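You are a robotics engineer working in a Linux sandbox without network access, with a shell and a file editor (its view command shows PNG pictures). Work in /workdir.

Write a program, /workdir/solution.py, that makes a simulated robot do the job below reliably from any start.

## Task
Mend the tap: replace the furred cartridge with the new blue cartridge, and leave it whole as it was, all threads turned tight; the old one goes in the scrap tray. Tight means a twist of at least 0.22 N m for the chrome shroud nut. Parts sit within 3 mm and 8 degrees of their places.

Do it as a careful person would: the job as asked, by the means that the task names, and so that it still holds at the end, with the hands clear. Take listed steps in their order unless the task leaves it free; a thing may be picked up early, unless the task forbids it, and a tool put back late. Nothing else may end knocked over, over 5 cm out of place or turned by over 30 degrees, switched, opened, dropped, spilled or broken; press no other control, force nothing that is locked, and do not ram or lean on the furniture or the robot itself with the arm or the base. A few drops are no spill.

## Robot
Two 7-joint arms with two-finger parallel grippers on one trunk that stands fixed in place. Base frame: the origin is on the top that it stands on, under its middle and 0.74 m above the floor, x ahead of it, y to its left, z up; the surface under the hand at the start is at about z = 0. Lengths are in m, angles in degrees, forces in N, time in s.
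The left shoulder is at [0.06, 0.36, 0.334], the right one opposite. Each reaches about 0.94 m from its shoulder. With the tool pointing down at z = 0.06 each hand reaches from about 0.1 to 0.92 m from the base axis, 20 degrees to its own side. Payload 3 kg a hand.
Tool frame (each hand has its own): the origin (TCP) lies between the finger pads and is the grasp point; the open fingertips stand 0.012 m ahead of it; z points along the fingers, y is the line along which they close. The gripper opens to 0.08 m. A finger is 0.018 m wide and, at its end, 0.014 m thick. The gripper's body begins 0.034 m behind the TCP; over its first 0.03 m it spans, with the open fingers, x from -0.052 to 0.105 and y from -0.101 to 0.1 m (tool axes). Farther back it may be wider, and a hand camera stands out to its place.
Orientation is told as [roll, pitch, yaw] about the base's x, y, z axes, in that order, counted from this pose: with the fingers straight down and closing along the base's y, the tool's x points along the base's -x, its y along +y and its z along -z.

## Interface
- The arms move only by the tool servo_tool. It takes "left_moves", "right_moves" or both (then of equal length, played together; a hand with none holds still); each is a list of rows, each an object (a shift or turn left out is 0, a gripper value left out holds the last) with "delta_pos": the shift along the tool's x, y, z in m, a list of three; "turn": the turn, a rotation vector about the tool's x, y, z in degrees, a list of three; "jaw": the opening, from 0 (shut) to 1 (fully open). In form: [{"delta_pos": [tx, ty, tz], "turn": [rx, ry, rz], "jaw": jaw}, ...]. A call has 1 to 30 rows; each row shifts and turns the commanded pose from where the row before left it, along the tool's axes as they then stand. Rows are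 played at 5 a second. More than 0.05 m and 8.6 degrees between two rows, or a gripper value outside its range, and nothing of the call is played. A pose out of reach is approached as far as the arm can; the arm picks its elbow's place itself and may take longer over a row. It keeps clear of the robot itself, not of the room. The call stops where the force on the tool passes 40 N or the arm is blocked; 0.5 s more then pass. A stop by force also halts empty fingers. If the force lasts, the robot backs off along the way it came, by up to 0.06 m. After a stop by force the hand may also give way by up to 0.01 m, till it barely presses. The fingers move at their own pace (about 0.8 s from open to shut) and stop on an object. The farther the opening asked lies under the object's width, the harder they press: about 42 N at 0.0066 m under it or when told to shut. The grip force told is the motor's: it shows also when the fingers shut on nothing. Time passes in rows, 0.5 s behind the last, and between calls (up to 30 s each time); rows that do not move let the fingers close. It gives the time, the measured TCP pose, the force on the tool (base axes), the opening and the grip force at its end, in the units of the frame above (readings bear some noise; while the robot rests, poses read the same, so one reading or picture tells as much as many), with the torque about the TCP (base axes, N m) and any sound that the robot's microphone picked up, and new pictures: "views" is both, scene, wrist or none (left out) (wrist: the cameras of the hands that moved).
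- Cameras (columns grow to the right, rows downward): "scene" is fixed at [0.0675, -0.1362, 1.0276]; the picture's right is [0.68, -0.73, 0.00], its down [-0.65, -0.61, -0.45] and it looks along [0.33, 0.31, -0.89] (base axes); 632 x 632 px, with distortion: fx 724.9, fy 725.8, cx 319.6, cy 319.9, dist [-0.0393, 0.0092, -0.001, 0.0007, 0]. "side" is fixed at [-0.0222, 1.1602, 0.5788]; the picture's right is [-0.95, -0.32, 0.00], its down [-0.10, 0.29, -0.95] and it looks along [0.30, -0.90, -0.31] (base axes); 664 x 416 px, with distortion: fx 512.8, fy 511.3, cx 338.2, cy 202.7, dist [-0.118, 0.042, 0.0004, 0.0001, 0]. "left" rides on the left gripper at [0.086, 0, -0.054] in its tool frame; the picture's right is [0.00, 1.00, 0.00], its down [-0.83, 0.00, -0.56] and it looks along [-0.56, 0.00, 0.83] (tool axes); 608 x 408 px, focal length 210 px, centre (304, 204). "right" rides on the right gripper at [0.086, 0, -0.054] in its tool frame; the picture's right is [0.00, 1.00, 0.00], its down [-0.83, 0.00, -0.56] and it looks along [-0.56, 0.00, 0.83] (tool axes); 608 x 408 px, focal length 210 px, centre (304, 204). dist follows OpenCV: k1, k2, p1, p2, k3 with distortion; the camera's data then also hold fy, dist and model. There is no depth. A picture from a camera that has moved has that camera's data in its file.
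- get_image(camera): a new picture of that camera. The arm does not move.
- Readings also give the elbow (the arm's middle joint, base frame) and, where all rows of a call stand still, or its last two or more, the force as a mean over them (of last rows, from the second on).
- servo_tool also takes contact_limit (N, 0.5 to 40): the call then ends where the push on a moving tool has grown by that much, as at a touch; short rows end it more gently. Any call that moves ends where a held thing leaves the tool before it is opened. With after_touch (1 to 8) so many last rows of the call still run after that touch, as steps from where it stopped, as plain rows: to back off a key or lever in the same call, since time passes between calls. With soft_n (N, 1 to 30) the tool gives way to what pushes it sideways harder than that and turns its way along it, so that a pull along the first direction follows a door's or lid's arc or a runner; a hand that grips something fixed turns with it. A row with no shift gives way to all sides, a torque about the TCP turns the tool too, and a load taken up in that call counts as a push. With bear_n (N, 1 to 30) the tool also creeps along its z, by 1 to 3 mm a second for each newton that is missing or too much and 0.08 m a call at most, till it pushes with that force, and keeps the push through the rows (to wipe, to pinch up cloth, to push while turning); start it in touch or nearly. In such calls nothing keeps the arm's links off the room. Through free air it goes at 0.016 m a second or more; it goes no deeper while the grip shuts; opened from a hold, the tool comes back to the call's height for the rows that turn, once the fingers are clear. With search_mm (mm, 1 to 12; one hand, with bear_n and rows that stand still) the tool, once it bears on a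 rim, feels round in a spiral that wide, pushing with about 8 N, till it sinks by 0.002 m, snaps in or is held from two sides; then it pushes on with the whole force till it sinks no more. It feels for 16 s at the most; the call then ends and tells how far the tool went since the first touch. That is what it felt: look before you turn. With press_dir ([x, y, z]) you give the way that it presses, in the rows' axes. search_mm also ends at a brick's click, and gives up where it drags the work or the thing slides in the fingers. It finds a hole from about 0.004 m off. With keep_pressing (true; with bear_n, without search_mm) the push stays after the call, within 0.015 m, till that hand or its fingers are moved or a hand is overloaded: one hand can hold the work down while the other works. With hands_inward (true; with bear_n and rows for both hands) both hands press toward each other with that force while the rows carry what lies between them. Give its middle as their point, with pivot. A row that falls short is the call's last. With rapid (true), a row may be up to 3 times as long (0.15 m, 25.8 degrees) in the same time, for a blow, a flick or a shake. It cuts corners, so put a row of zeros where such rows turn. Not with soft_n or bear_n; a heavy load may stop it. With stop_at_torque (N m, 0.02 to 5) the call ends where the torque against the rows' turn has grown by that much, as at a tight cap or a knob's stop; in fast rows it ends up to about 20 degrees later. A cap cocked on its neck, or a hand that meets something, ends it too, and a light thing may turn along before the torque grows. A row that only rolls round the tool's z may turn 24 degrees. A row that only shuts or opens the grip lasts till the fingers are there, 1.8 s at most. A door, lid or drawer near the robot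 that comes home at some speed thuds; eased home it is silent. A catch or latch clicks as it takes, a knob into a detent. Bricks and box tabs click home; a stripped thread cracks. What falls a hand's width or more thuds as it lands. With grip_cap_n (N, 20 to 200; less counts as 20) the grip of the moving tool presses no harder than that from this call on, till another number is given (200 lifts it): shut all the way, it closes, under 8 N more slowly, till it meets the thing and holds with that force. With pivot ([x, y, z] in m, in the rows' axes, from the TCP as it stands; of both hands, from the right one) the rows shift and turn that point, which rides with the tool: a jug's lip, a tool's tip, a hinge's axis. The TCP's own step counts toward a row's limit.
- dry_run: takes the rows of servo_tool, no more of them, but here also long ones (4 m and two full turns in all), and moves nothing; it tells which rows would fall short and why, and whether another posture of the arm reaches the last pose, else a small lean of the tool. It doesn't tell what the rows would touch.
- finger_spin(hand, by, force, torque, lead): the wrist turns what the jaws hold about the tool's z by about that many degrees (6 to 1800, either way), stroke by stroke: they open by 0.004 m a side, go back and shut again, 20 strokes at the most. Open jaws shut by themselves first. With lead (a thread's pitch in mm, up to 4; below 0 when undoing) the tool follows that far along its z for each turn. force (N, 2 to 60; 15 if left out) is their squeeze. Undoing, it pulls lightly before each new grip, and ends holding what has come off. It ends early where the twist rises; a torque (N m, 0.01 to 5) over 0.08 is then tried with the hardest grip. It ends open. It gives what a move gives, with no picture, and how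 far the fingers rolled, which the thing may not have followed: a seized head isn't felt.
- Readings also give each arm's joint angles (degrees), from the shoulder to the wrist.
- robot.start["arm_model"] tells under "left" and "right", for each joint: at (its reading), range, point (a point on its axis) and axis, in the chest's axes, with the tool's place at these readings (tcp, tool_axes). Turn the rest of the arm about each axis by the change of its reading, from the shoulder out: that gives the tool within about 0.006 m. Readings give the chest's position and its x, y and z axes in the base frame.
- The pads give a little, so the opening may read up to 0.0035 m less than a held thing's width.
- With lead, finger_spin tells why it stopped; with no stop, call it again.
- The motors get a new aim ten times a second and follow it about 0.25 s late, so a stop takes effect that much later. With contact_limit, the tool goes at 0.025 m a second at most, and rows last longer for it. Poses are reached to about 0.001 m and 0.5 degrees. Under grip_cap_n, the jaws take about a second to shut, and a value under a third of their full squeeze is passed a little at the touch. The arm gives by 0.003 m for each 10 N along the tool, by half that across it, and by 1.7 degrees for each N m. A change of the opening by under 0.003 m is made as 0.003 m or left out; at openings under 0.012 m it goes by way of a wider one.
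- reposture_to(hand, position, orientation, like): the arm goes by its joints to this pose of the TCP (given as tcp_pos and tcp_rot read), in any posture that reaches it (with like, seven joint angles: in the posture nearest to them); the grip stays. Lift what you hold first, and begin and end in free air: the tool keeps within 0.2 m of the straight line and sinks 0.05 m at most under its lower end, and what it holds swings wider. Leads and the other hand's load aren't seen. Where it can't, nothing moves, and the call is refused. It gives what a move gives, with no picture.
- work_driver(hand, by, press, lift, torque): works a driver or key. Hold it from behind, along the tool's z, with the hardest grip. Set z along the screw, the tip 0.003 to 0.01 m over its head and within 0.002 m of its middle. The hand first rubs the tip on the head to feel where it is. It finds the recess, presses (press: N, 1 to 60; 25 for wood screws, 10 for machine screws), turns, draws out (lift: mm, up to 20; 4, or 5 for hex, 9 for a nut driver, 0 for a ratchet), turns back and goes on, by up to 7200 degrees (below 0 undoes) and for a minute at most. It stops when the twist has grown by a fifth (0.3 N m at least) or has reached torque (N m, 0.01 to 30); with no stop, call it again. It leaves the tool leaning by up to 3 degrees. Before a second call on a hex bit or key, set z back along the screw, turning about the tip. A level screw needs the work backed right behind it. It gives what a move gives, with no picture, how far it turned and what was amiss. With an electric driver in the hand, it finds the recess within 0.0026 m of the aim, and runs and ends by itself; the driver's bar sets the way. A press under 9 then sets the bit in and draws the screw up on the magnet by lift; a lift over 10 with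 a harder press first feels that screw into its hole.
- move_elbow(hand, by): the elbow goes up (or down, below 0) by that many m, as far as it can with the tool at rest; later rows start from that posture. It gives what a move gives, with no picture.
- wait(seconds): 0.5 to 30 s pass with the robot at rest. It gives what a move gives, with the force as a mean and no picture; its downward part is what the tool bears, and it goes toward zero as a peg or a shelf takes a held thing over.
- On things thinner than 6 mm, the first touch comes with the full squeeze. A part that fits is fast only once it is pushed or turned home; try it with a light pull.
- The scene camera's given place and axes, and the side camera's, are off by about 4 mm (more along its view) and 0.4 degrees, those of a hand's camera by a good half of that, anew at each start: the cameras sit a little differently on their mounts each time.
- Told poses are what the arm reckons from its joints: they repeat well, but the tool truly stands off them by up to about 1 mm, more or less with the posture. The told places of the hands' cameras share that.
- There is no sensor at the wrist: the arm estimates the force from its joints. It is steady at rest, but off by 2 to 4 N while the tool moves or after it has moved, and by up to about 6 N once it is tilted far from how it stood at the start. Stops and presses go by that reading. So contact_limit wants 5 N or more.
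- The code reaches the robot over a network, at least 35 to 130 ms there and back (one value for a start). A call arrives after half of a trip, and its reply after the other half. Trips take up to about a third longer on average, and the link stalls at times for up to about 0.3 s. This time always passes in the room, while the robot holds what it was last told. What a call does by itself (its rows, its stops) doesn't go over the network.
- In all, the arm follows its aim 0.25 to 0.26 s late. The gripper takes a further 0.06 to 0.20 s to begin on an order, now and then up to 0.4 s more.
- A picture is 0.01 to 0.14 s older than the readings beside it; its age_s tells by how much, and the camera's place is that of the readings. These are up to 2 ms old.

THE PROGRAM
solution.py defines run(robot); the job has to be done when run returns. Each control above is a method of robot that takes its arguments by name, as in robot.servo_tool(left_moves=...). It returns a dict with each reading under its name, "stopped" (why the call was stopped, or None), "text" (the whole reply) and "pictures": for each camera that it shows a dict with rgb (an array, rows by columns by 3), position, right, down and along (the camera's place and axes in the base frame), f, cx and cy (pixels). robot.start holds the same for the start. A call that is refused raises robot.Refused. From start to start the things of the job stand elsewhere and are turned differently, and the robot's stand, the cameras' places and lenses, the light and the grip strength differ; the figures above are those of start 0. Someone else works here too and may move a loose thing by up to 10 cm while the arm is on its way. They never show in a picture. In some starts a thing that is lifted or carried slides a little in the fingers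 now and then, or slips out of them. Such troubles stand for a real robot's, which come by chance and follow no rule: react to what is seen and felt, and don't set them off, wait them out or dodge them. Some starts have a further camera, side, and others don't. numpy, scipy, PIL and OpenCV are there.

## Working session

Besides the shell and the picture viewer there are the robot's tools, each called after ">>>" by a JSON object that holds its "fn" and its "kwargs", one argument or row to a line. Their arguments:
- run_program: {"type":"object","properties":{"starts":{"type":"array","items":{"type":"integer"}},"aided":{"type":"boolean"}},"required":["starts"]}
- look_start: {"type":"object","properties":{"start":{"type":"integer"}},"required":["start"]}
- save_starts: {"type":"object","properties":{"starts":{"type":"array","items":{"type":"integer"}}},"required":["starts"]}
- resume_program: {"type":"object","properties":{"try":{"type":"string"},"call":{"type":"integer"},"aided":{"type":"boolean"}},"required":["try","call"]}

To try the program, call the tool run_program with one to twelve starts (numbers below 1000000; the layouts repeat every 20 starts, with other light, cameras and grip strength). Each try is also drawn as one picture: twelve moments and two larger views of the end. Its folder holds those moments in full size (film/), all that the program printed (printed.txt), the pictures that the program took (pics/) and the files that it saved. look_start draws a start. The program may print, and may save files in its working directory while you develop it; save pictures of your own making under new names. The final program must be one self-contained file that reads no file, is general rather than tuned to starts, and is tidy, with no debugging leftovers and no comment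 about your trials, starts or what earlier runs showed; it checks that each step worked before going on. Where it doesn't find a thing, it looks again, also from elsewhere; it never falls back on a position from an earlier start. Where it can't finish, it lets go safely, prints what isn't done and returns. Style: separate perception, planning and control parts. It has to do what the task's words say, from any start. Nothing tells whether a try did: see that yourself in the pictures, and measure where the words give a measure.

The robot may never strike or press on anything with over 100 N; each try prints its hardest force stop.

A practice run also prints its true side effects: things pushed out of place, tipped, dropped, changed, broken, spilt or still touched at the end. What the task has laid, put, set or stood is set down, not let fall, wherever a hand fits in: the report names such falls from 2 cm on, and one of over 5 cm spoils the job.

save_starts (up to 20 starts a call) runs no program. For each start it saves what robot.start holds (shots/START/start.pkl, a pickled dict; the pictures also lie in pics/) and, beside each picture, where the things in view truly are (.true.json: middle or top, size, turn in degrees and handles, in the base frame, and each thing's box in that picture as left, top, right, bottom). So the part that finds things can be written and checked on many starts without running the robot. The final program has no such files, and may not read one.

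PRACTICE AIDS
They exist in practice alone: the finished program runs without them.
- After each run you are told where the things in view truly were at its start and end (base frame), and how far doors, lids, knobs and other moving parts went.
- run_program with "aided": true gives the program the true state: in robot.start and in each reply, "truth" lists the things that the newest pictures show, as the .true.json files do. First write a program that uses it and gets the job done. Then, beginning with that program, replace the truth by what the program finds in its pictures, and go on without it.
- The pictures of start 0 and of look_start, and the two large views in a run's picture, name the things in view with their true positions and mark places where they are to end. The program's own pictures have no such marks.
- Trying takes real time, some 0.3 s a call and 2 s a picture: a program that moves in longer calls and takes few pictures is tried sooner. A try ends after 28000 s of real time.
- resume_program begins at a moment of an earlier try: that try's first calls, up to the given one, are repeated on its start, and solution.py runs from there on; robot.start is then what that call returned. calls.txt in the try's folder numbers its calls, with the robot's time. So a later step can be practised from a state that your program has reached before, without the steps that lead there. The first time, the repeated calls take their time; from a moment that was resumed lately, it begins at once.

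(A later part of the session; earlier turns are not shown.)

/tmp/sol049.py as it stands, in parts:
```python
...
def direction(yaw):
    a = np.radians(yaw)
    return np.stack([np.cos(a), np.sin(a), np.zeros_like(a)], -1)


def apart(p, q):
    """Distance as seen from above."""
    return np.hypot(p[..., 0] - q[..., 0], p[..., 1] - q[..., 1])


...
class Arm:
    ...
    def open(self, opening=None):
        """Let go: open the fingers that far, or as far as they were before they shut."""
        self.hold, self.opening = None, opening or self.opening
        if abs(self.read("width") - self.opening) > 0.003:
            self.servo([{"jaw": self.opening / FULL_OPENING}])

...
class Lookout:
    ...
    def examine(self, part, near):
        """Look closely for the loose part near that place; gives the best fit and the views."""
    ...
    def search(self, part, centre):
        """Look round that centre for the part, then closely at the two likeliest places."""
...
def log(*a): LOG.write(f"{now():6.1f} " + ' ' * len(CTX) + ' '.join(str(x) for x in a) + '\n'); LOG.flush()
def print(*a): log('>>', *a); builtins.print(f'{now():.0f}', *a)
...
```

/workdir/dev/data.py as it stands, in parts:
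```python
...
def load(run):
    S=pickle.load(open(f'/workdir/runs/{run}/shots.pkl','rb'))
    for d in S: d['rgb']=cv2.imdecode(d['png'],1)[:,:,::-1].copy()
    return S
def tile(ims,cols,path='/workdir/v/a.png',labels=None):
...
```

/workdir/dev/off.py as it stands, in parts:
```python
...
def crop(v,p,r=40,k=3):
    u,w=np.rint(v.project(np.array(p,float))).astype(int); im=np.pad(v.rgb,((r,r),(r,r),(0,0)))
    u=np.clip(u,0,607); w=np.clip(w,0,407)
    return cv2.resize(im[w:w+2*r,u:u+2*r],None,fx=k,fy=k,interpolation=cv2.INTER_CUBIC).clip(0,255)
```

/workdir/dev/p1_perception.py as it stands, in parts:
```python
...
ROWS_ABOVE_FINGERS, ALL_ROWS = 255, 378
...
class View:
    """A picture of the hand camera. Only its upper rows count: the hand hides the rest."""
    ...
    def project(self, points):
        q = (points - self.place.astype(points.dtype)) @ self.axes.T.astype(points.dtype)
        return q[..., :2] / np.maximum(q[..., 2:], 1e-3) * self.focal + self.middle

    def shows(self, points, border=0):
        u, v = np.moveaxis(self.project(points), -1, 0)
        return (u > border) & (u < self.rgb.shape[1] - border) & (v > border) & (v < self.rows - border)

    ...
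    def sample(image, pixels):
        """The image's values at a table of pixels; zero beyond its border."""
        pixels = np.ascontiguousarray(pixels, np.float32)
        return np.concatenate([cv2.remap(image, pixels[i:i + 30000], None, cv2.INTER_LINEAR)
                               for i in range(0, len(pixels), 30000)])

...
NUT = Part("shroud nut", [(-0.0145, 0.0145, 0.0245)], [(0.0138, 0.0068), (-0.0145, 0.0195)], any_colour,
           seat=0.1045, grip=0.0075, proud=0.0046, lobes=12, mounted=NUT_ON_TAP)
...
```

```bash
cd /workdir/dev; ls ../runs | grep 050; cat lg.sh; cat off.py; cat brief.py | head -40
```

```text
050_start69
050_start70
050_start71
050_start72
050_start73
050_start74
#!/bin/bash
# lg.sh run t0 t1
awk -v a=$2 -v b=$3 '$1>=a && $1<=b' /workdir/runs/$1/log.txt | grep -v "roll(\|fit_again survey\|tray err\|lobe_yaw\|recover()" | awk '/ dry /{n++; if(n%8!=1) next} {print}' | sed -E 's/ +/ /g; s/\[ /[/g; s/ next .*//; s/ Tz .*//; s/shroud nut/NUT/g; s/blue cartridge/NEW/g; s/furred cartridge/OLD/g' | cut -c1-${4:-150}
from data import *
exec(open('/workdir/dev/p0_head.py').read()+open('/workdir/dev/p1_perception.py').read()+open('/workdir/dev/p2_planning.py').read())
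import time,itertools
np.set_printoptions(precision=2,suppress=True,linewidth=200)
NAMES={HEAD:'white tap head',NUT:'chrome shroud nut',OLD:'furred cartridge',NEW:'blue cartridge'}
def groups(run,key,n):
    S=load(run); G=[]
    for tag,g in itertools.groupby(S,key=lambda d:d['tag']):
        g=list(g)
        if key in tag.split('/')[-1]:
            for i in range(0,len(g)-n+1,n):
                T={}
                for d in g[i:i+n]: T.update(d['truth'])
                G.append(([View(d,S[-1]['mount']) for d in g[i:i+n]],T,g[i]['t'],tag))
    return G
def layout_of(V,T):
    b=find_rectangle(V,board_colour,BOARD_SIZE,BOARD_TOP); t=find_rectangle(V,tray_colour,TRAY_SIZE,0.03)
    x=T['pillar tap body']; tap=at_height(np.array(x['centre'])+0.0275*direction(x['yaw']+90.),0)
    return Layout(b,t,tap,find_plain(V,b),[BORE,OLD])
def crop(v,p,r=40,k=3):
    u,w=np.rint(v.project(np.array(p,float))).astype(int); im=np.pad(v.rgb,((r,r),(r,r),(0,0)))
    u=np.clip(u,0,607); w=np.clip(w,0,407)
    return cv2.resize(im[w:w+2*r,u:u+2*r],None,fx=k,fy=k,interpolation=cv2.INTER_CUBIC).clip(0,255)
# brief.py run: what went wrong in each start, and the true end state
import sys,re,glob,pickle,numpy as np
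for r in sys.argv[1:]:
  for f in sorted(glob.glob(f'/workdir/runs/{r}*/log.txt')):
    L=open(f).read().split('\n')
    print(f.split('/')[-2],L[-2].split()[0],'cpu',L[-2].split()[-1],'|',' | '.join(re.sub(r' +',' ',l).replace('>> Trying again: ','').replace('>> ','').strip()[:70] for l in L if re.search(r'>>|Trace|DROP|rake\(',l)), '| rearr',sum('rearrange(' in l for l in L))
```

```bash
cd /workdir/dev; ./py brief.py 050 | cut -c1-900; grep -n "DROP" ../runs/050_start69/log.txt
```

```text
050_start69 699.2 cpu 59 | 102.8 DROP ('head', 'take_off(head)') <[340.5 -30.2 182.5] y77 t-0> | 104.0 INJECTED: the head slipped out. | 411.3 DROP ('furred cartridge', 'scrap()') <[387.2 52.3 167.3] y96 t0> | 412.4 INJECTED: the furred cartridge slipped out. | 460.3 rake(furred cartridge,.) | 460.3 the furred cartridge can't be taken where it is. | 495.5 rake(furred cartridge,.) | 495.5 the furred cartridge can't be taken where it is. | 524.5 rake(furred cartridge,.) | 524.5 the furred cartridge can't be taken where it is. | 565.3 the furred cartridge isn't where it was. | 598.6 rake(furred cartridge,.) | 598.6 the furred cartridge can't be taken where it is. | 628.6 rake(furred cartridge,.) | 628.6 the furred cartridge can't be taken where it is. | 683.2 the furred cartridge doesn't come to rest there. | 699.2 Not done: put the furred cartridge in the tray; put the blue car | rearr 2
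050_start70 1773.9 cpu 229 | 146.3 DROP ('head', 'take_off(head)') <[286.4 143.6 183. ] y108 t-0> | 147.5 INJECTED: the head slipped out. | 249.5 the hand was stopped on its way. | 428.4 DROP ('shroud nut', 'take_off(shroud nut)') <[274.5 72.2 187.9]  | 429.6 INJECTED: the shroud nut slipped out. | 1223.5 DROP ('furred cartridge', 'scrap()') <[343.4 316.2 168.6] y112  | 1224.8 INJECTED: the furred cartridge slipped out. | 1338.5 DROP ('blue cartridge', 'put_on(blue cartridge)') <[335.6 170.  | 1339.7 INJECTED: the blue cartridge slipped out. | 1554.5 DROP ('shroud nut', 'put_on(shroud nut)') <[334.8 170.7 189.3]  | 1555.7 INJECTED: the shroud nut slipped out. | 1588.4 the blue cartridge isn't to be seen on the tap. | 1620.0 the blue cartridge isn't to be seen on the tap. | 1652.3 the blue cartridge isn't to be seen on the tap. | 1683.5 the blue cartridge isn't to be seen on the tap. | 17
050_start71 1164.7 cpu 90 | 206.9 DROP ('head', 'take_off(head)') <[281.5 8.8 182.7] y75 t-0> | 208.1 INJECTED: the head slipped out. | 540.9 DROP ('blue cartridge', 'put_on(blue cartridge)') <[384.6 -31. 1 | 542.1 INJECTED: the blue cartridge slipped out. | 592.5 rake(blue cartridge,.) | 961.2 DROP ('head', 'put_on(head)') <[387.1 -30. 181.1] y206 t-0> | 962.5 INJECTED: the head slipped out. | 1164.7 The tap is mended. | rearr 7
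050_start72 2695.9 cpu 519 | 172.3 DROP ('head', 'take_off(head)') <[343.3 -0.3 182.9] y86 t-0> | 173.4 INJECTED: the head slipped out. | 491.4 DROP ('shroud nut', 'put_on(shroud nut)') <[359.7 -17.4 187.9] y | 492.5 INJECTED: the shroud nut slipped out. | 597.1 the fingers didn't get the shroud nut. | 917.0 the shroud nut isn't where it was. | 1227.2 rake(shroud nut,.) | 1227.2 the shroud nut can't be taken where it is. | 1522.7 the shroud nut isn't where it was. | 1848.2 the shroud nut isn't where it was. | 2176.6 rake(shroud nut,.) | 2368.1 the shroud nut isn't where it was. | 2692.8 the shroud nut isn't where it was. | 2695.9 Not done: put the shroud nut on; tighten the shroud nut; put th | rearr 9
050_start73 2391.3 cpu 388 | 101.8 DROP ('head', 'take_off(head)') <[296.5 -30.6 182.6] y64 t-0> | 102.9 INJECTED: the head slipped out. | 323.2 DROP ('shroud nut', 'take_off(shroud nut)') <[299.1 -39.1 188.4] | 324.4 INJECTED: the shroud nut slipped out. | 543.7 the shroud nut isn't where it was. | 588.2 the shroud nut isn't where it was. | 632.6 the shroud nut isn't where it was. | 810.6 the shroud nut slipped out of the fingers. | 1261.6 DROP ('blue cartridge', 'put_on(blue cartridge)') <[384.9 -30.5 | 1262.8 INJECTED: the blue cartridge slipped out. | 1423.3 the blue cartridge isn't to be found. | 1589.8 the blue cartridge isn't to be found. | 1754.8 the blue cartridge isn't to be found. | 1907.0 the blue cartridge isn't to be found. | 2066.5 the blue cartridge isn't to be found. | 2232.2 the blue cartridge isn't to be found. | 2391.3 the blue cartridge isn't to be found. | 2391.3 No
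050_start74 692.2 cpu 44 | 99.1 DROP ('head', 'take_off(head)') <[323.7 66.9 182.1] y101 t0> | 100.2 INJECTED: the head slipped out. | 149.2 rake(head,.) | 343.2 DROP ('shroud nut', 'take_off(shroud nut)') <[328.8 122.3 188.1] | 344.3 INJECTED: the shroud nut slipped out. | 483.0 DROP ('blue cartridge', 'put_on(blue cartridge)') <[386.2 120. 1 | 484.1 INJECTED: the blue cartridge slipped out. | 516.4 the empty bore isn't to be seen on the tap. | 544.8 the empty bore isn't to be seen on the tap. | 575.9 the empty bore isn't to be seen on the tap. | 604.3 the empty bore isn't to be seen on the tap. | 634.5 the empty bore isn't to be seen on the tap. | 663.8 the empty bore isn't to be seen on the tap. | 692.2 the empty bore isn't to be seen on the tap. | 692.2 Not done: put the blue cartridge in; put the shroud nut on; tigh | rearr 3
15: 102.8   DROP ('head', 'take_off(head)') <[340.5 -30.2 182.5] y77 t-0>
100: 411.3   DROP ('furred cartridge', 'scrap()') <[387.2  52.3 167.3] y96 t0>
```

```bash
cd /workdir/dev; ./lg.sh 050_start69 400 700 170
```

```text
 405.7 shut_on(OLD) -> . <[384.8 -30.1 115.7] y91 t0> w 26.6 F [0.5 2.7 1.3]
 409.4 set_down(<[390.6 133.4 54.5] y101 t0>)
 409.4 note [387.2 52.3 167.3] ['heard: thud']
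 411.3 DROP ('OLD', 'scrap()') <[387.2 52.3 167.3] y96 t0>
 412.4 >> Trying again: INJECTED: the OLD slipped out.
 415.0 scrap()
 445.1 fit_loose locate OLD at [507.7 21.5 13.9] lean 90 score 0.31 err [-0.3 0.5 -0.1] tilt 90
 449.5 reposture [4.8 -4.6 43.8 115.2 3.4 68.2 -139.3] -> [49.4 -3.3 0.4 115.3 0. 68.1 -136.8] None
 460.3 fit_loose examine OLD at [508.1 21.1 13.9] lean 90 score 0.41 err [0.1 0.1 -0.1] tilt 90
 460.3 rake(OLD,.)
 460.3 >> Trying again: the OLD can't be taken where it is.
 465.0 scrap()
 479.2 reposture [96.8 2. -51.8 109.9 1.7 68.9 -125.8] -> [56.4 1.3 -10.9 109.9 0.3 68.9 -124.8] None
 495.5 fit_loose examine OLD at [507.8 20.9 13.9] lean 90 score 0.35 err [-0.2 -0.1 -0.1] tilt 90
 495.5 rake(OLD,.)
 495.5 >> Trying again: the OLD can't be taken where it is.
 500.3 scrap()
 524.5 fit_loose examine OLD at [507.8 21.1 13.9] lean 90 score 0.43 err [-0.2 0.1 -0.1] tilt 90
 524.5 rake(OLD,.)
 524.5 >> Trying again: the OLD can't be taken where it is.
 529.3 scrap()
 541.1 reposture [-31.4 -41.4 77.5 112.1 40.7 81.4 74.6] -> [57.3 -3. 6.8 114.8 0.1 68.2 103.7] None
 557.0 fit_loose examine OLD at [508.2 21.2 13.9] lean 90 score 0.45 err [0.2 0.2 -0.1] tilt 90
 557.0 take_loose(OLD,.,.,<[505.3 21.1 15.9] y0 t-15>)
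 565.3 fit_again take_loose OLD at [515.6 21.3 13.9] lean 90 score 0.40 err [7.6 0.3 -0.1] tilt 90 
 565.3 >> Trying again: the OLD isn't where it was.
 568.8 scrap()
 581.5 reposture [98. 2.3 -53.1 109.6 1.6 68.9 -120.8] -> [66.3 1.5 -20.8 109.6 0.1 68.9 -119.7] None
 598.6 fit_loose examine OLD at [508.1 20.8 13.9] lean 90 score 0.38 err [0.1 -0.2 -0.1] tilt 90
 598.6 rake(OLD,.)
 598.6 >> Trying again: the OLD can't be taken where it is.
 604.4 scrap()
 628.6 fit_loose examine OLD at [508. 21. 13.9] lean 90 score 0.42 err [-0. -0. -0.1] tilt 90
 628.6 rake(OLD,.)
 628.6 >> Trying again: the OLD can't be taken where it is.
 633.6 scrap()
 647.1 reposture [-20.6 -28.5 70.4 118.6 27.9 74. 83.6] -> [58.1 -7.6 2. 120.2 0.5 67.6 104.4] None
 662.2 fit_loose examine NUT at [500.2 55.4 24.5] lean 90 score 0.28 err [311.2 -56.6 9.5] tilt 0
 662.2 fit_loose examine OLD at [508.2 21.1 13.9] lean 90 score 0.45 err [0.2 0.1 -0.1] tilt 90
 662.2 take_loose(OLD,.,.,<[505.3 21.1 15.9] y0 t-15>)
 669.3 fit_again take_loose OLD at [508.2 21. 13.9] lean 90 score 0.50 err [0.2 -0. -0.1] tilt 90 
 669.3 fit_again take_loose OLD at [508.2 21.1 13.9] lean 90 score 0.46 err [0.2 0.1 -0.1] tilt 90 
 674.2 shut_on(OLD) -> . <[505. 21.5 16.4] y-0 t-15> w 59.3 F [-0.4 0.9 0.6]
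 676.0 set_down(<[399. 110.3 32.4] y56 t-15>)
 683.2 feel_down(0.0324,0.0140) -> True <[399.3 111. 54.7] y56 t-15> w 59.7 F [0.8 1. -0.1]
 683.2 >> Trying again: the OLD doesn't come to rest there.
 687.0 set_down(<[276.2 217.4 28.4] y56 t-15>)
 694.5 feel_down(0.0284,0.0140) -> True <[275.9 217.4 32.6] y56 t-15> w 59.7 F [-1.4 0.3 0.5]
 697.1 fit_again set_down OLD at [270.3 211.9 25.9] lean 90 score 0.59 err [0.3 -0.1 -0.1] tilt 90 
 697.1 fit_again clings OLD at [277.9 211.9 82.1] lean 90 score 0.12 err [7.9 -0.1 56.1] tilt 90 
 697.1 fit_again clings OLD at [276.2 229.6 82.1] lean 90 score 0.04 err [6.2 17.6 56.1] tilt 90 
 699.2 >> Not done: put the OLD in the tray; put the NEW in; put the NUT on; tighten the NUT; put the head on; press the head home; look the work over.
 699.2 pictures 97 cpu 59
```

```bash
cd /workdir/dev; ls ../runs/050_start69 ../runs/050_start69/film; cat data.py
```

```text
../runs/050_start69:
calls.txt
film
film.png
log.txt
pics
printed.txt
shots.pkl
solution.py

../runs/050_start69/film:
00_0s.png
01_25s.png
02_63s.png
03_93s.png
04_123s.png
05_176s.png
06_219s.png
07_307s.png
08_381s.png
09_473s.png
10_654s.png
11_699s.png
import pickle,cv2,numpy as np,glob
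def load(run):
    S=pickle.load(open(f'/workdir/runs/{run}/shots.pkl','rb'))
    for d in S: d['rgb']=cv2.imdecode(d['png'],1)[:,:,::-1].copy()
    return S
def tile(ims,cols,path='/workdir/v/a.png',labels=None):
    h=max(i.shape[0] for i in ims); w=max(i.shape[1] for i in ims)
    rows=(len(ims)+cols-1)//cols; M=np.zeros((rows*h,cols*w,3),np.uint8)
    for k,i in enumerate(ims):
        if i.ndim==2: i=np.dstack([i]*3)
        i=np.ascontiguousarray(i).astype(np.uint8)
        if labels: cv2.putText(i,str(labels[k]),(3,12),0,0.42,(255,255,0),1)
        M[k//cols*h:k//cols*h+i.shape[0],k%cols*w:k%cols*w+i.shape[1]]=i
    cv2.imwrite(path,M[:,:,::-1])
```

```bash
cd /workdir/dev; cat > /workdir/dev/w1.py <<'E'
from data import *
ims=[cv2.imread(f)[:,:,::-1] for f in ['/workdir/runs/050_start69/film/10_654s.png','/workdir/runs/050_start69/film/11_699s.png']]
print([i.shape for i in ims])
S=load('050_start69'); 
ims+= [d['rgb'] for d in S if 655<d['t']<670][-2:]
tile(ims,2)
E
./py w1.py
```

```text
[(400, 640, 3), (400, 640, 3)]
```

View /workdir/v/a.png

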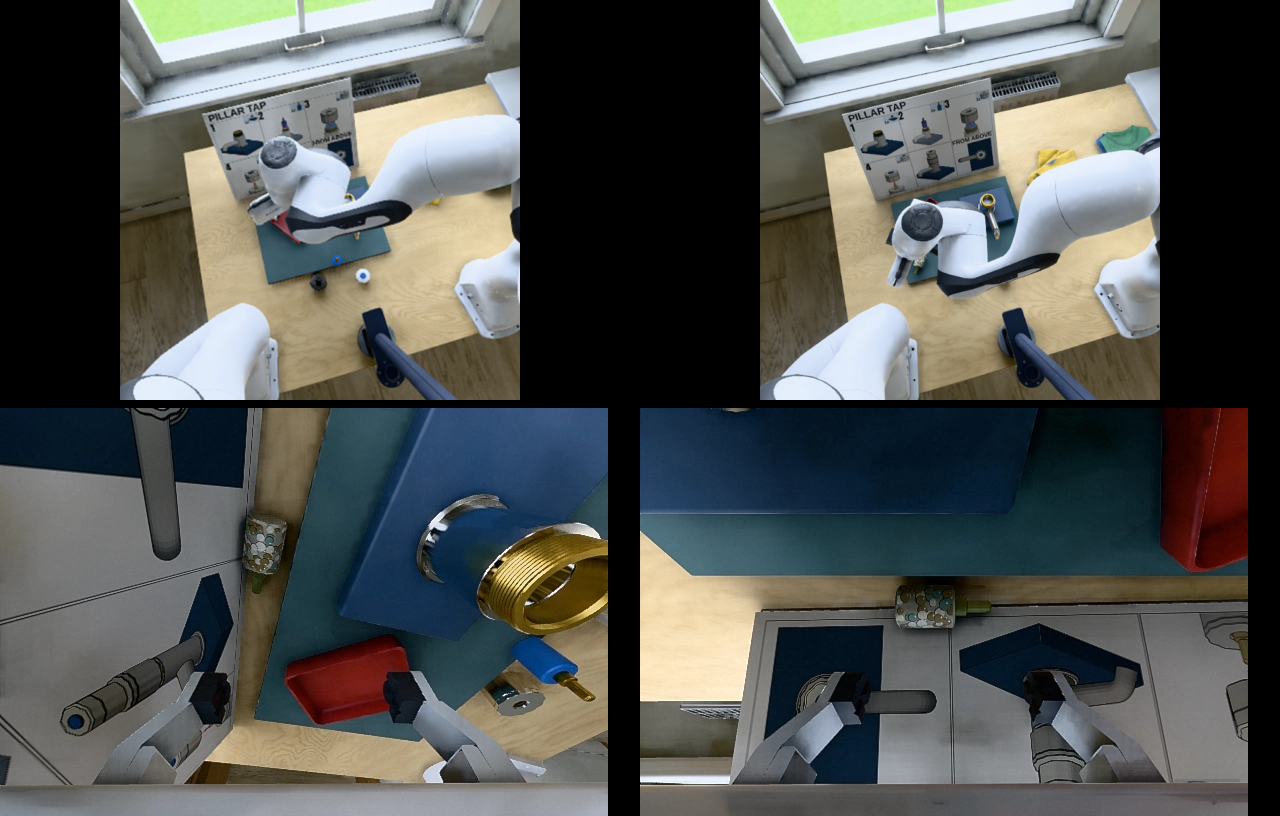

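```bash
cd /workdir/dev; awk '$2>=675 && $2<=690 || /67[5-9]\.|68[0-9]\./' ../runs/050_start69/calls.txt | cut -c1-260 | tail -12; grep -n "^ 6[78][0-9]" ../runs/050_start69/log.txt | cut -c1-220; ./py - <<'E'
from data import *
S=load('050_start69')
T={}
for d in S:
    if d['t']<670: T.update(d['truth'])
for k,v in T.items(): print(k,v.get('centre'),v.get('yaw'),v.get('size'))
E
```

```text
399 676.0 s servo_tool
400 676.2 s dry_run
401 680.8 s servo_tool
402 682.1 s servo_tool
403 683.2 s servo_tool
404 687.0 s servo_tool
405 687.4 s dry_run
187: 674.2   shut_on(furred cartridge) -> . <[505.   21.5  16.4] y-0 t-15> w 59.3 F [-0.4  0.9  0.6] Tz 0.03
188: 676.0  set_down(<[399.  110.3  32.4] y56 t-15>)
189: 683.2   feel_down(0.0324,0.0140) -> True <[399.3 111.   54.7] y56 t-15> w 59.7 F [ 0.8  1.  -0.1] Tz -0.04
190: 683.2 >> Trying again: the furred cartridge doesn't come to rest there.
191: 683.2 recover()
192: 687.0  set_down(<[276.2 217.4  28.4] y56 t-15>)
blue cartridge [0.233, 0.045, 0.042] 122.0 [0.028, 0.028, 0.06]
chrome shroud nut [0.189, 0.112, 0.015] 92.0 [0.05, 0.05, 0.029]
white tap head [0.173, -0.017, 0.015] 67.0 [0.042, 0.042, 0.029]
scrap None -142.0 [0.114, 0.094]
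tap parts board [0.355, 0.065, 0.006] -90.0 [0.38, 0.26, 0.012]
scrap tray [0.391, 0.134, 0.023] -142.0 [0.12, 0.1, 0.022]
pillar tap body [0.357, -0.03, 0.057] -90.0 [0.15, 0.166, 0.09]
pillar tap leaflet [0.614, 0.095, 0.133] -88.0 [0.42, 0.193, 0.265]
yellow t-shirt [0.437, -0.295, 0.022] None None
furred cartridge [0.508, 0.021, 0.014] 0.0 [0.028, 0.028, 0.06]
```

```bash
cd /workdir/dev; ./lg.sh 050_start72 488 930 150 | grep -v "examine \(head\|OLD\|NEW\)"; echo; ./lg.sh 050_start72 1200 1530 150 | grep -v "examine \(head\|OLD\|NEW\)" | tail -12
```

```text
 488.2 seat(90.5139)
 488.2 note [359.7 -17.4 187.9] ['heard: thud']
 491.4 DROP ('NUT', 'put_on(NUT)') <[359.7 -17.4 187.9] y96 t0>
 492.5 >> Trying again: INJECTED: the NUT slipped out.
 495.6 put_on(NUT)
 505.4 fit_on_tap sight_tap NEW at [384.8 -29.1 108. ] lean 0 score 0.52 err [0.8 -0.1 0. ] tilt 0 
 514.0 fit_on_tap examine_tap NUT at [384.8 -28.9 104.5] lean 0 score 0.20 err [-111.2 -106.9 70.5] tilt 90 
 514.0 fit_perched examine_tap NUT at [384.4 -30.3 103.2] lean 82 score 0.28 err [-111.6 -108.3 69.2] tilt 90 [4.6s]
 531.9 fit_loose locate NUT at [487.6 81.7 24.5] lean 90 score 0.25 err [-8.4 3.7 -9.5] tilt 90
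 545.0 fit_loose examine NUT at [502.1 83.2 24.5] lean 90 score 0.27 err [6.1 5.2 -9.5] tilt 90
 554.6 fit_loose examine NUT at [329.1 -62.4 58.5] lean 90 score 0.28 err [-166.9 -140.4 24.5] tilt 90
 558.6 reposture [6.9 -28.9 35.2 135. 17.3 70.1 30.3] -> [45.6 -23.2 1.5 135.5 0.6 67.6 44.5] None
 573.8 fit_loose locate NUT at [491.3 78.4 36.5] lean 90 score 0.31 err [-4.7 0.4 2.5] tilt 90
 586.5 fit_loose examine NUT at [495.4 78.1 36.5] lean 90 score 0.38 err [-0.6 0.1 2.5] tilt 90
 586.5 fit_askew examine NUT at [496.5 78.2 34.1] lean 90 score 0.48 err [0.5 0.2 0.1] tilt 90 
 586.5 rearrange(NUT,.,.)
 586.5 take_loose(NUT,.,.,<[496.5 78.2 34.1] y-1 t-15>)
 592.6 fit_again take_loose NUT at [496. 77.9 34.1] lean 90 score 0.54 err [-0. -0.1 0.1] tilt 90 
 592.6 fit_again take_loose NUT at [496.2 78.1 34.1] lean 90 score 0.48 err [0.2 0.1 0.1] tilt 90 
 597.1 >> Trying again: the fingers didn't get the NUT.
 602.8 put_on(NUT)
 612.3 fit_on_tap sight_tap NEW at [385.3 -29. 108. ] lean 0 score 0.49 err [1.3 -0. 0. ] tilt 0 
 620.9 fit_loose examine NUT at [499.9 93.1 24.5] lean 90 score 0.30 err [1.9 2.1 -7.5] tilt 90
 620.9 fit_askew examine NUT at [498.8 92.4 27.6] lean 89 score 0.36 err [0.8 1.4 -4.4] tilt 90 
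 637.1 fit_loose locate NUT at [373.6 100.4 40.5] lean 90 score 0.30 err [-124.4 9.4 8.5] tilt 90
 648.9 fit_loose examine NUT at [399.9 109.5 40.5] lean 90 score 0.33 err [-98.1 18.5 8.5] tilt 90
 659.3 fit_loose examine NUT at [501.2 92.7 24.5] lean 90 score 0.30 err [3.2 1.7 -7.5] tilt 90
 659.3 fit_askew examine NUT at [500.7 92.2 26.9] lean 89 score 0.36 err [2.7 1.2 -5.1] tilt 90 
 675.2 fit_loose locate NUT at [490.4 90.6 24.5] lean 90 score 0.27 err [-7.6 -0.4 -7.5] tilt 90
 688.0 fit_loose examine NUT at [502.1 92.8 24.5] lean 90 score 0.32 err [4.1 1.8 -7.5] tilt 90
 688.0 fit_askew examine NUT at [501.2 91.5 30.3] lean 89 score 0.40 err [3.2 0.5 -1.7] tilt 90 
 697.5 fit_loose examine NUT at [401.7 121.8 40.5] lean 90 score 0.24 err [-96.3 30.8 8.5] tilt 90
 697.5 fit_askew examine NUT at [402.1 118.2 36.8] lean 98 score 0.33 err [-95.9 27.2 4.8] tilt 90 
 712.9 fit_loose locate NUT at [420.5 171.5 40.5] lean 90 score 0.28 err [-77.5 80.5 8.5] tilt 90
 725.3 fit_loose examine NUT at [438.3 165.3 40.5] lean 90 score 0.24 err [-59.7 74.3 8.5] tilt 90
 735.1 fit_loose examine NUT at [385.3 215.6 36.5] lean 90 score 0.34 err [-112.7 124.6 4.5] tilt 90
 751.8 fit_loose locate NUT at [431. -243.5 24.5] lean 90 score 0.27 err [-67. -334.5 -7.5] tilt 90
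 764.1 fit_loose examine NUT at [426.6 -209. 24.5] lean 90 score 0.24 err [-71.4 -300. -7.5] tilt 90
 773.2 fit_loose examine NUT at [375. -207.8 24.5] lean 90 score 0.32 err [-123. -298.8 -7.5] tilt 90
 790.8 fit_loose locate NUT at [314.7 145.1 36.5] lean 90 score 0.30 err [-183.3 54.1 4.5] tilt 90
 803.6 fit_loose examine NUT at [344.6 130.9 40.5] lean 90 score 0.32 err [-153.4 39.9 8.5] tilt 90
 813.1 fit_loose examine NUT at [227.3 211.8 36.5] lean 90 score 0.26 err [-270.7 120.8 4.5] tilt 90
 823.9 dry <[256. 277. 200.2] y118 t-0><[236. 237. 200.] y-2 t0> row 2, 3, 4, 5 (row 2: the arm would meet the other arm; short by 0.002 m and 7.0 deg
 829.2 fit_loose locate NUT at [327.9 191.2 36.5] lean 90 score 0.25 err [-170.1 100.2 4.5] tilt 90
 841.4 fit_loose examine NUT at [363.1 220.5 36.5] lean 90 score 0.32 err [-134.9 129.5 4.5] tilt 90
 851.3 fit_loose examine NUT at [223.1 207.2 36.5] lean 90 score 0.25 err [-274.9 116.2 4.5] tilt 90
 851.3 fit_askew examine NUT at [221.9 204.7 39.5] lean 95 score 0.30 err [-276.1 113.7 7.5] tilt 90 
 867.7 fit_loose locate NUT at [333.9 -79.4 36.5] lean 90 score 0.24 err [-164.1 -170.4 4.5] tilt 90
 873.5 reposture [89.2 -56.2 -27.2 152.6 -22.8 81.3 -138.4] -> [54.2 -49.4 -0.4 153.7 -0.6 75.8 -161.4] None
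 884.3 fit_loose examine NUT at [348.7 -92.1 58.5] lean 90 score 0.27 err [-149.3 -183.1 26.5] tilt 90
 894.3 fit_loose examine NUT at [231.2 -102.4 36.5] lean 90 score 0.30 err [-266.8 -193.4 4.5] tilt 90
 906.2 fit_on_tap examine_tap NUT at [387.4 -31. 106.5] lean 0 score 0.19 err [-110.6 -122. 74.5] tilt 90 
 906.2 fit_perched examine_tap NUT at [386.4 -29.9 113.9] lean 79 score 0.25 err [-111.6 -120.9 81.9] tilt 90 [4.7s]
 906.2 rearrange(NUT,.,.)
 906.2 take_loose(NUT,.,.,<[386.5 220.9 38.1] y78 t-15>)
 917.0 fit_again take_loose NUT at [377.1 204. 36.5] lean 90 score 0.11 err [-120.9 113. 4.5] tilt 90 
 917.0 >> Trying again: the NUT isn't where it was.
 920.1 put_on(NUT)

1466.6 reposture [61. 63.1 55.8 24.4 -48.9 101.8 -186.7] -> [63.3 57. 33.8 30. -28.1 96.9 -188.4] None
1478.4 fit_loose examine NUT at [320.4 271. 24.5] lean 90 score 0.28 err [-177.6 180. -7.5] tilt 90
1488.6 fit_loose examine NUT at [218. 219.4 36.5] lean 90 score 0.21 err [-280. 128.4 4.5] tilt 90
1488.6 fit_askew examine NUT at [223. 213. 31.7] lean 103 score 0.26 err [-275. 122. -0.3] tilt 90 
1503.3 fit_loose locate NUT at [334.9 190.2 36.5] lean 90 score 0.26 err [-163.1 99.2 4.5] tilt 90
1515.0 fit_loose examine NUT at [364.8 219.3 36.5] lean 90 score 0.30 err [-133.2 128.3 4.5] tilt 90
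1515.0 fit_askew examine NUT at [368.6 215.9 43.5] lean 83 score 0.40 err [-129.4 124.9 11.5] tilt 90 
1515.0 rearrange(NUT,.,.)
1515.0 take_loose(NUT,.,.,<[370.1 221.1 50. ] y254 t-23>)
1522.7 fit_again take_loose NUT at [362. 200.1 43.5] lean 83 score 0.26 err [-136. 109.1 11.5] tilt 90 
1522.7 >> Trying again: the NUT isn't where it was.
1525.4 put_on(NUT)
```

```bash
cd /workdir/dev; ./lg.sh 050_start73 320 820 150 | grep -v "examine \(head\|OLD\|NEW\)"
```

```text
 321.2 set_down(<[188. -50. 22.] y169 t0>)
 323.2 DROP ('NUT', 'take_off(NUT)') <[299.1 -39.1 188.4] y169 t0>
 324.4 >> Trying again: INJECTED: the NUT slipped out.
 326.4 take_off(NUT)
 328.2 reposture [14.3 -34.3 33.3 139.2 19.2 71.2 -132.5] -> [52.6 -28.3 0.6 140. 0.3 67.9 -115.9] None
 355.1 fit_loose locate NUT at [256.7 -156.4 14.5] lean 180 score 0.38 err [-128.3 -126.4 -89.5] tilt 0
 367.5 fit_loose examine NUT at [256.6 -156.7 14.5] lean 180 score 0.38 err [-128.4 -126.7 -89.5] tilt 0
 377.2 fit_loose examine NUT at [235.6 60.2 36.5] lean 90 score 0.19 err [-149.4 90.2 -67.5] tilt 0
 381.4 reposture [34.6 -31.5 32. 137.7 17.1 70.6 -87.1] -> [70.1 -26.3 1.3 138.2 0.5 68.1 -72.6] None
 397.9 fit_loose locate NUT at [473.3 166.3 24.5] lean 90 score 0.28 err [88.3 196.3 -79.5] tilt 0
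 411.0 fit_loose examine NUT at [449.8 201.3 40.5] lean 90 score 0.23 err [64.8 231.3 -63.5] tilt 0
 423.0 fit_loose examine NUT at [532.9 -23. 24.5] lean 90 score 0.26 err [147.9 7. -79.5] tilt 0
 439.1 fit_loose locate NUT at [329.2 21.4 36.5] lean 90 score 0.24 err [-55.8 51.4 -67.5] tilt 0
 452.3 fit_loose examine NUT at [332.5 6.3 36.5] lean 90 score 0.23 err [-52.5 36.3 -67.5] tilt 0
 462.1 fit_loose examine NUT at [216.5 144.3 36.5] lean 90 score 0.20 err [-168.5 174.3 -67.5] tilt 0
 462.1 fit_askew examine NUT at [221.1 143.4 38. ] lean 83 score 0.26 err [-163.9 173.4 -66. ] tilt 0 
 478.6 fit_loose locate NUT at [482.9 -291.1 24.5] lean 90 score 0.28 err [97.9 -261.1 -79.5] tilt 0
 490.2 fit_loose examine NUT at [452.3 -258. 24.5] lean 90 score 0.22 err [67.3 -228. -79.5] tilt 0
 498.9 fit_loose examine NUT at [516.3 -287.6 24.5] lean 90 score 0.26 err [131.3 -257.6 -79.5] tilt 0
 498.9 fit_askew examine NUT at [529.3 -284.6 19.9] lean 77 score 0.39 err [144.3 -254.6 -84.1] tilt 0 
 514.6 fit_loose locate NUT at [256.4 -156.5 14.5] lean 180 score 0.42 err [-128.6 -126.5 -89.5] tilt 0
 527.3 fit_loose examine NUT at [256.5 -156.7 14.5] lean 180 score 0.40 err [-128.5 -126.7 -89.5] tilt 0
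 536.1 fit_loose examine NUT at [256.6 -156.5 14.5] lean 180 score 0.40 err [-128.4 -126.5 -89.5] tilt 0
 536.1 rearrange(NUT,.,.)
 536.1 take_loose(NUT,.,.,<[256.6 -156.5 28.8] y-6 t45>)
 543.7 fit_again take_loose NUT at [261.6 -158.5 14.5] lean 180 score 0.42 err [-123.4 -128.5 -89.5] tilt 0 
 543.7 >> Trying again: the NUT isn't where it was.
 548.0 take_off(NUT)
 570.8 fit_loose examine NUT at [256.4 -156.4 14.5] lean 180 score 0.38 err [-128.6 -126.4 -89.5] tilt 0
 579.7 fit_loose examine NUT at [256.6 -156.4 14.5] lean 180 score 0.37 err [-128.4 -126.4 -89.5] tilt 0
 579.7 rearrange(NUT,.,.)
 579.7 take_loose(NUT,.,.,<[256.6 -156.4 28.8] y-5 t45>)
 588.2 fit_again take_loose NUT at [261.8 -158.4 14.5] lean 180 score 0.41 err [-123.2 -128.4 -89.5] tilt 0 
 588.2 >> Trying again: the NUT isn't where it was.
 592.4 take_off(NUT)
 614.7 fit_loose examine NUT at [256.9 -156.5 14.5] lean 180 score 0.36 err [-128.1 -126.5 -89.5] tilt 0
 623.5 fit_loose examine NUT at [256.6 -156.7 14.5] lean 180 score 0.34 err [-128.4 -126.7 -89.5] tilt 0
 623.5 rearrange(NUT,.,.)
 623.5 take_loose(NUT,.,.,<[256.6 -156.7 28.8] y-5 t45>)
 632.6 fit_again take_loose NUT at [261.5 -158.8 14.5] lean 180 score 0.42 err [-123.5 -128.8 -89.5] tilt 0 
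 632.6 >> Trying again: the NUT isn't where it was.
 636.0 take_off(NUT)
 658.2 fit_loose examine NUT at [256.6 -156.8 14.5] lean 180 score 0.37 err [-128.4 -126.8 -89.5] tilt 0
 667.3 fit_loose examine NUT at [256.8 -156.5 14.5] lean 180 score 0.38 err [-128.2 -126.5 -89.5] tilt 0
 667.3 rearrange(NUT,.,.)
 667.3 take_loose(NUT,.,.,<[256.8 -156.5 28.8] y-6 t45>)
 675.0 fit_again take_loose NUT at [260.6 -156.6 14.5] lean 180 score 0.43 err [-124.4 -126.6 -89.5] tilt 0 
 675.0 fit_again take_loose NUT at [257. -156.7 14.5] lean 180 score 0.39 err [-128. -126.7 -89.5] tilt 0 
 680.0 shut_on(NUT) -> . <[256.7 -156.5 29. ] y-6 t45> w 47.9 F [-0.1 -3. 2.4]
 681.8 set_down(<[258.2 130.3 43.1] y39 t-30>)
 689.8 feel_down(0.0431,0.0140) -> True <[257.5 130.4 42.3] y39 t-30> w 47.9 F [1. -0.4 0.5]
 692.3 fit_again set_down NUT at [258.2 137.2 36.8] lean 90 score 0.34 err [-2.8 0.2 -0.2] tilt 90 
 692.3 fit_again clings NUT at [268.5 128.3 100.8] lean 105 score 0.05 err [7.5 -8.7 63.8] tilt 90 
 692.3 fit_again clings NUT at [261.6 141.8 100.9] lean 105 score 0.07 err [0.6 4.8 63.9] tilt 90 
 694.8 reposture [32.3 -20.3 36.8 138.3 -5.9 32.2 35.2] -> [49.6 -17.2 20. 138. -17.1 33.4 43.3] None
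 704.4 fit_loose examine NUT at [261. 138. 36.5] lean 90 score 0.46 err [-0. 1. -0.5] tilt 90
 704.4 rearrange(NUT,.,.)
 704.4 take_loose(NUT,.,.,<[256.7 134.5 36.5] y39 t-23>)
 711.5 fit_again take_loose NUT at [259.4 135.4 36.5] lean 90 score 0.30 err [-1.6 -1.6 -0.5] tilt 90 
 711.5 fit_again take_loose NUT at [261.1 138. 36.5] lean 90 score 0.38 err [0.1 1. -0.5] tilt 90 
 716.7 shut_on(NUT) -> . <[257.5 135.1 36. ] y39 t-23> w 49.3 F [1.2 0.3 1.1]
 718.3 set_down(<[185.5 -33.1 29.6] y24 t37>)
 725.5 feel_down(0.0296,0.0140) -> True <[186.7 -32.8 29.1] y25 t37> w 49.3 F [0.3 -2.3 3. ]
 728.0 fit_again set_down NUT at [189.7 -24.7 15.6] lean 0 score 0.37 err [-5.3 -2.7 0.6] tilt 180 
 728.0 fit_again clings NUT at [189.2 -40.5 86.4] lean 30 score 0.05 err [-5.8 -18.5 71.4] tilt 180 
 728.0 fit_again clings NUT at [186.8 -26.8 86.4] lean 30 score 0.12 err [-8.2 -4.8 71.4] tilt 180 
 736.1 fit_loose examine NUT at [194.5 -21.4 14.5] lean 180 score 0.39 err [-0.5 0.6 -0.5] tilt 180
 751.0 fit_loose locate NUT at [194.6 -21.9 14.5] lean 180 score 0.37 err [-0.4 0.1 -0.5] tilt 180
 762.7 fit_loose examine NUT at [194.4 -21.6 14.5] lean 180 score 0.42 err [-0.6 0.4 -0.5] tilt 180
 762.7 rearrange(NUT,.,.)
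 762.7 take_loose(NUT,.,.,<[194.4 -21.6 28.8] y229 t45>)
 769.7 fit_again take_loose NUT at [193.3 -22.8 14.5] lean 180 score 0.48 err [-1.7 -0.8 -0.5] tilt 180 
 769.7 fit_again take_loose NUT at [194. -21.8 14.5] lean 180 score 0.37 err [-1. 0.2 -0.5] tilt 180 
 774.7 shut_on(NUT) -> . <[193.9 -22. 29. ] y229 t45> w 47.9 F [0.7 0.5 1.4]
 776.5 set_down(<[199.5 -24.2 31.1] y214 t-30>)
 784.6 feel_down(0.0311,0.0140) -> True <[199.4 -24.4 30.3] y214 t-30> w 47.9 F [1.2 -1.1 2.3]
 787.1 fit_again set_down NUT at [194.7 -26.3 24.3] lean 90 score 0.35 err [-1.3 -0.3 -0.7] tilt 90 
 787.1 fit_again set_down NUT at [194.7 -26.3 24.3] lean 90 score 0.35 err [-1.3 -0.3 -0.7] tilt 90 
 796.4 fit_loose examine NUT at [195.8 -24.6 24.5] lean 90 score 0.40 err [-0.2 1.4 -0.5] tilt 90
 796.4 rearrange(NUT,.,.)
 796.4 take_loose(NUT,.,.,<[191.1 -27.6 25. ] y33 t-23>)
 802.1 fit_again take_loose NUT at [197.4 -24.5 24.5] lean 90 score 0.33 err [1.4 1.5 -0.5] tilt 90 
 802.1 fit_again take_loose NUT at [196.1 -24.8 24.5] lean 90 score 0.34 err [0.1 1.2 -0.5] tilt 90 
 807.1 shut_on(NUT) -> . <[192. -27.4 25.9] y33 t-23> w 48.3 F [-0.6 0.4 0.1]
 809.4 set_down(<[186.1 -42.2 29.8] y33 t37>)
 809.4 note [191.8 -26.5 93.8] ['stopped in row 2 (right hand): the held thing left the tool; the commanded pose is now the measured one']
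 810.6 >> Trying again: the NUT slipped out of the fingers.
 814.9 take_off(NUT)
```

```bash
cd /workdir/dev; cat > w2.py <<'E'
from off import *
import re,pickle
out=[]
for run in ['050_start72','050_start73','050_start70']:
    S=load(run); mount=S[-1]['mount']
    L=[l for l in open(f'/workdir/runs/{run}/log.txt') if re.search(r'fit_loose examine shroud nut',l)]
    seen=[]
    for l in L:
        t=float(l.split()[0]); c=np.array(re.search(r'at \[([^\]]*)\]',l).group(1).split(),float)/1000
        sc=float(re.search(r'score (\S+)',l).group(1))
        g=[d for d in S if t-25<d['t']<=t+0.05 and 'examine(shroud' in d['tag'].split('/')[-1]][-2:]
        if not g or sc<0.27 or any(apart(c,p)<0.008 for p in seen): continue
        seen.append(c)
        V=[View(d,mount) for d in g]
        out.append((run,t,c,sc,V,[d['truth'].get('chrome shroud nut') for d in g]))
print(len(out))
ims=[];lab=[]
for run,t,c,sc,V,T in out[:48]:
    ims.append(crop(V[0],c,45,2)); lab.append(f"{run[-2:]} {t:.0f} {sc:.2f} {'T' if any(x and apart(np.array(x['centre']),c)<0.012 for x in T) else 'f'}")
tile(ims,8,labels=lab)
E
./py w2.py
```

```text
33
```

View /workdir/v/a.png

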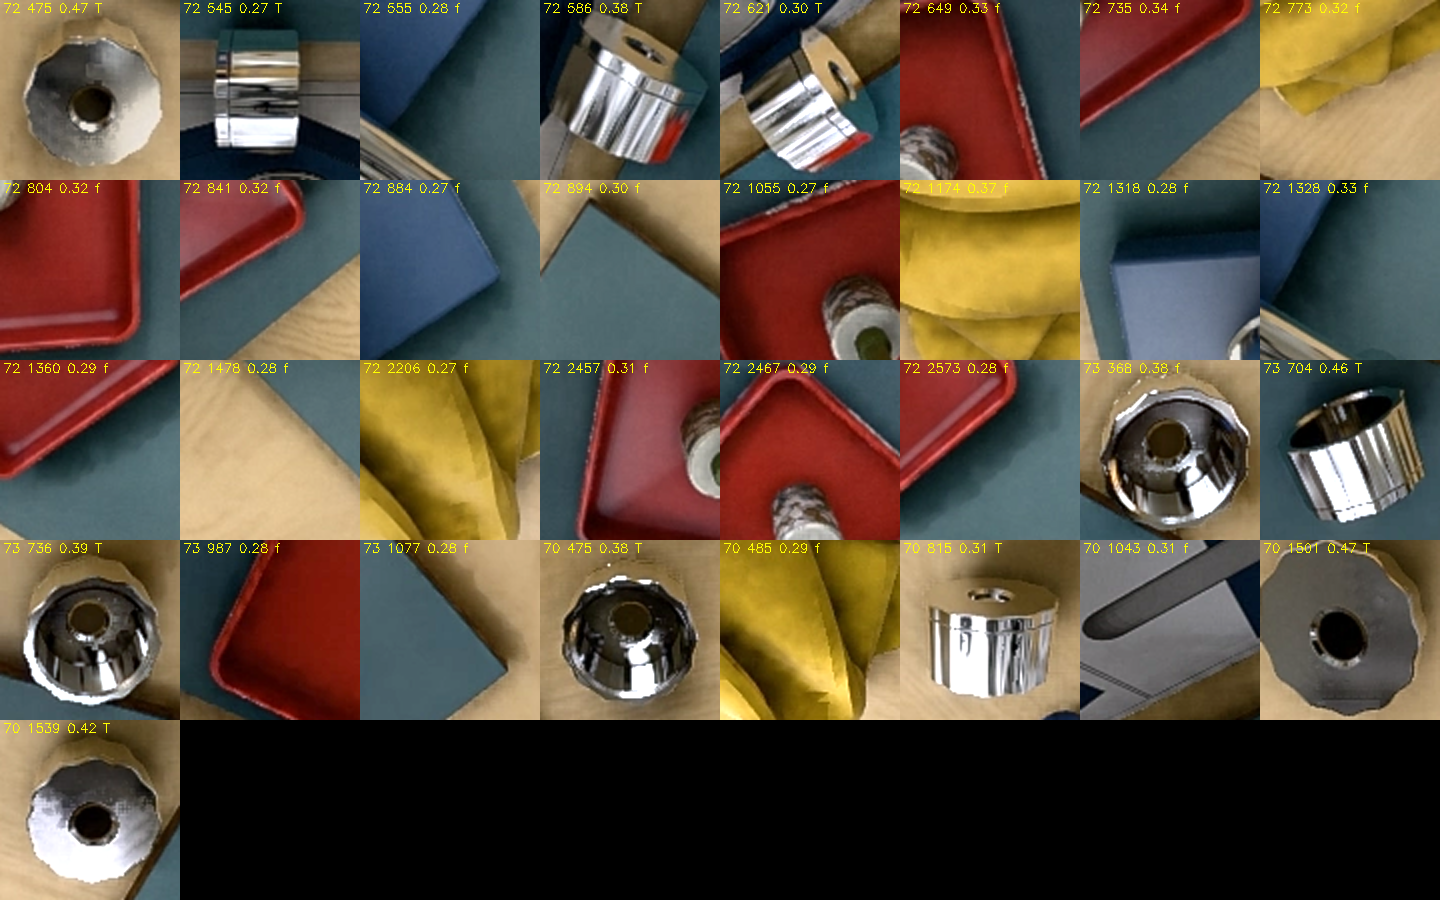

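```bash
cd /workdir/dev; cat > w3.py <<'E'
from off import *
import pickle,glob,os
rows=[]
for f in sorted(glob.glob('/workdir/runs/04[4-9]*/shots.pkl')+glob.glob('/workdir/runs/050*/shots.pkl')):
    run=f.split('/')[-2]
    S=pickle.load(open(f,'rb'))
    for d in S:
        x=d['truth'].get('chrome shroud nut')
        last=d['tag'].split('/')[-1]
        if not x or 'shroud' not in d['tag'] and 'tighten' not in d['tag'] : continue
        if last.startswith(('survey','seat')): continue
        c=np.array(x['centre'])
        if c[2]>0.115 : continue
        d['rgb']=cv2.imdecode(d['png'],1)[:,:,::-1].copy()
        v=View(d,S[-1]['mount'],ALL_ROWS if last.startswith(('take_loose','set_down')) else ROWS_ABOVE_FINGERS)
        if not v.shows(c,25) or np.linalg.norm(v.place-c)>0.3: continue
        skin=(c+0.65*NUT.radius*direction(np.arange(0,360,45)))[None]
        hsv=np.stack([v.sample(np.ascontiguousarray(ch),v.project(skin))[0] for ch in v.hsv])
        rows.append((run,d['t'],last.split('(')[0],x['tilt'],c,hsv,crop(v,c,45,2).astype(np.uint8)))
pickle.dump(rows,open('/tmp/nut.pkl','wb'))
print(len(rows))
for smax in (0.2,0.25,0.3,0.35):
    sh=np.array([((r[5][1]<smax)|(r[5][2]<0.15)).mean() for r in rows])
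    for name,m in dict(tap=[r[4][2]>0.09 for r in rows],up=[r[4][2]<0.09 and r[3]<20 for r in rows],lying=[r[4][2]<0.09 and 60<r[3]<120 for r in rows],down=[r[3]>150 for r in rows]).items():
        print(smax,name,sum(m),np.percentile(sh[np.array(m)],[1,5,10,25,50]))
E
./py w3.py
```

```text
345
0.2 tap 70 [0.38 0.62 0.62 0.75 0.88]
0.2 up 95 [0.37 0.62 0.62 0.75 0.88]
0.2 lying 152 [0.06 0.38 0.5  0.62 0.75]
0.2 down 28 [0.32 0.54 0.62 0.62 0.75]
0.25 tap 70 [0.59 0.68 0.75 0.88 0.88]
0.25 up 95 [0.38 0.62 0.75 0.88 1.  ]
0.25 lying 152 [0.25 0.5  0.62 0.62 0.75]
0.25 down 28 [0.32 0.54 0.62 0.75 0.88]
0.3 tap 70 [0.75 0.75 0.75 0.88 0.88]
0.3 up 95 [0.49 0.75 0.75 0.88 1.  ]
0.3 lying 152 [0.25 0.5  0.62 0.75 0.81]
0.3 down 28 [0.32 0.54 0.71 0.75 0.88]
0.35 tap 70 [0.75 0.75 0.88 0.88 0.88]
0.35 up 95 [0.62 0.75 0.75 0.88 1.  ]
0.35 lying 152 [0.31 0.62 0.62 0.75 0.88]
0.35 down 28 [0.5  0.59 0.75 0.75 0.94]
```

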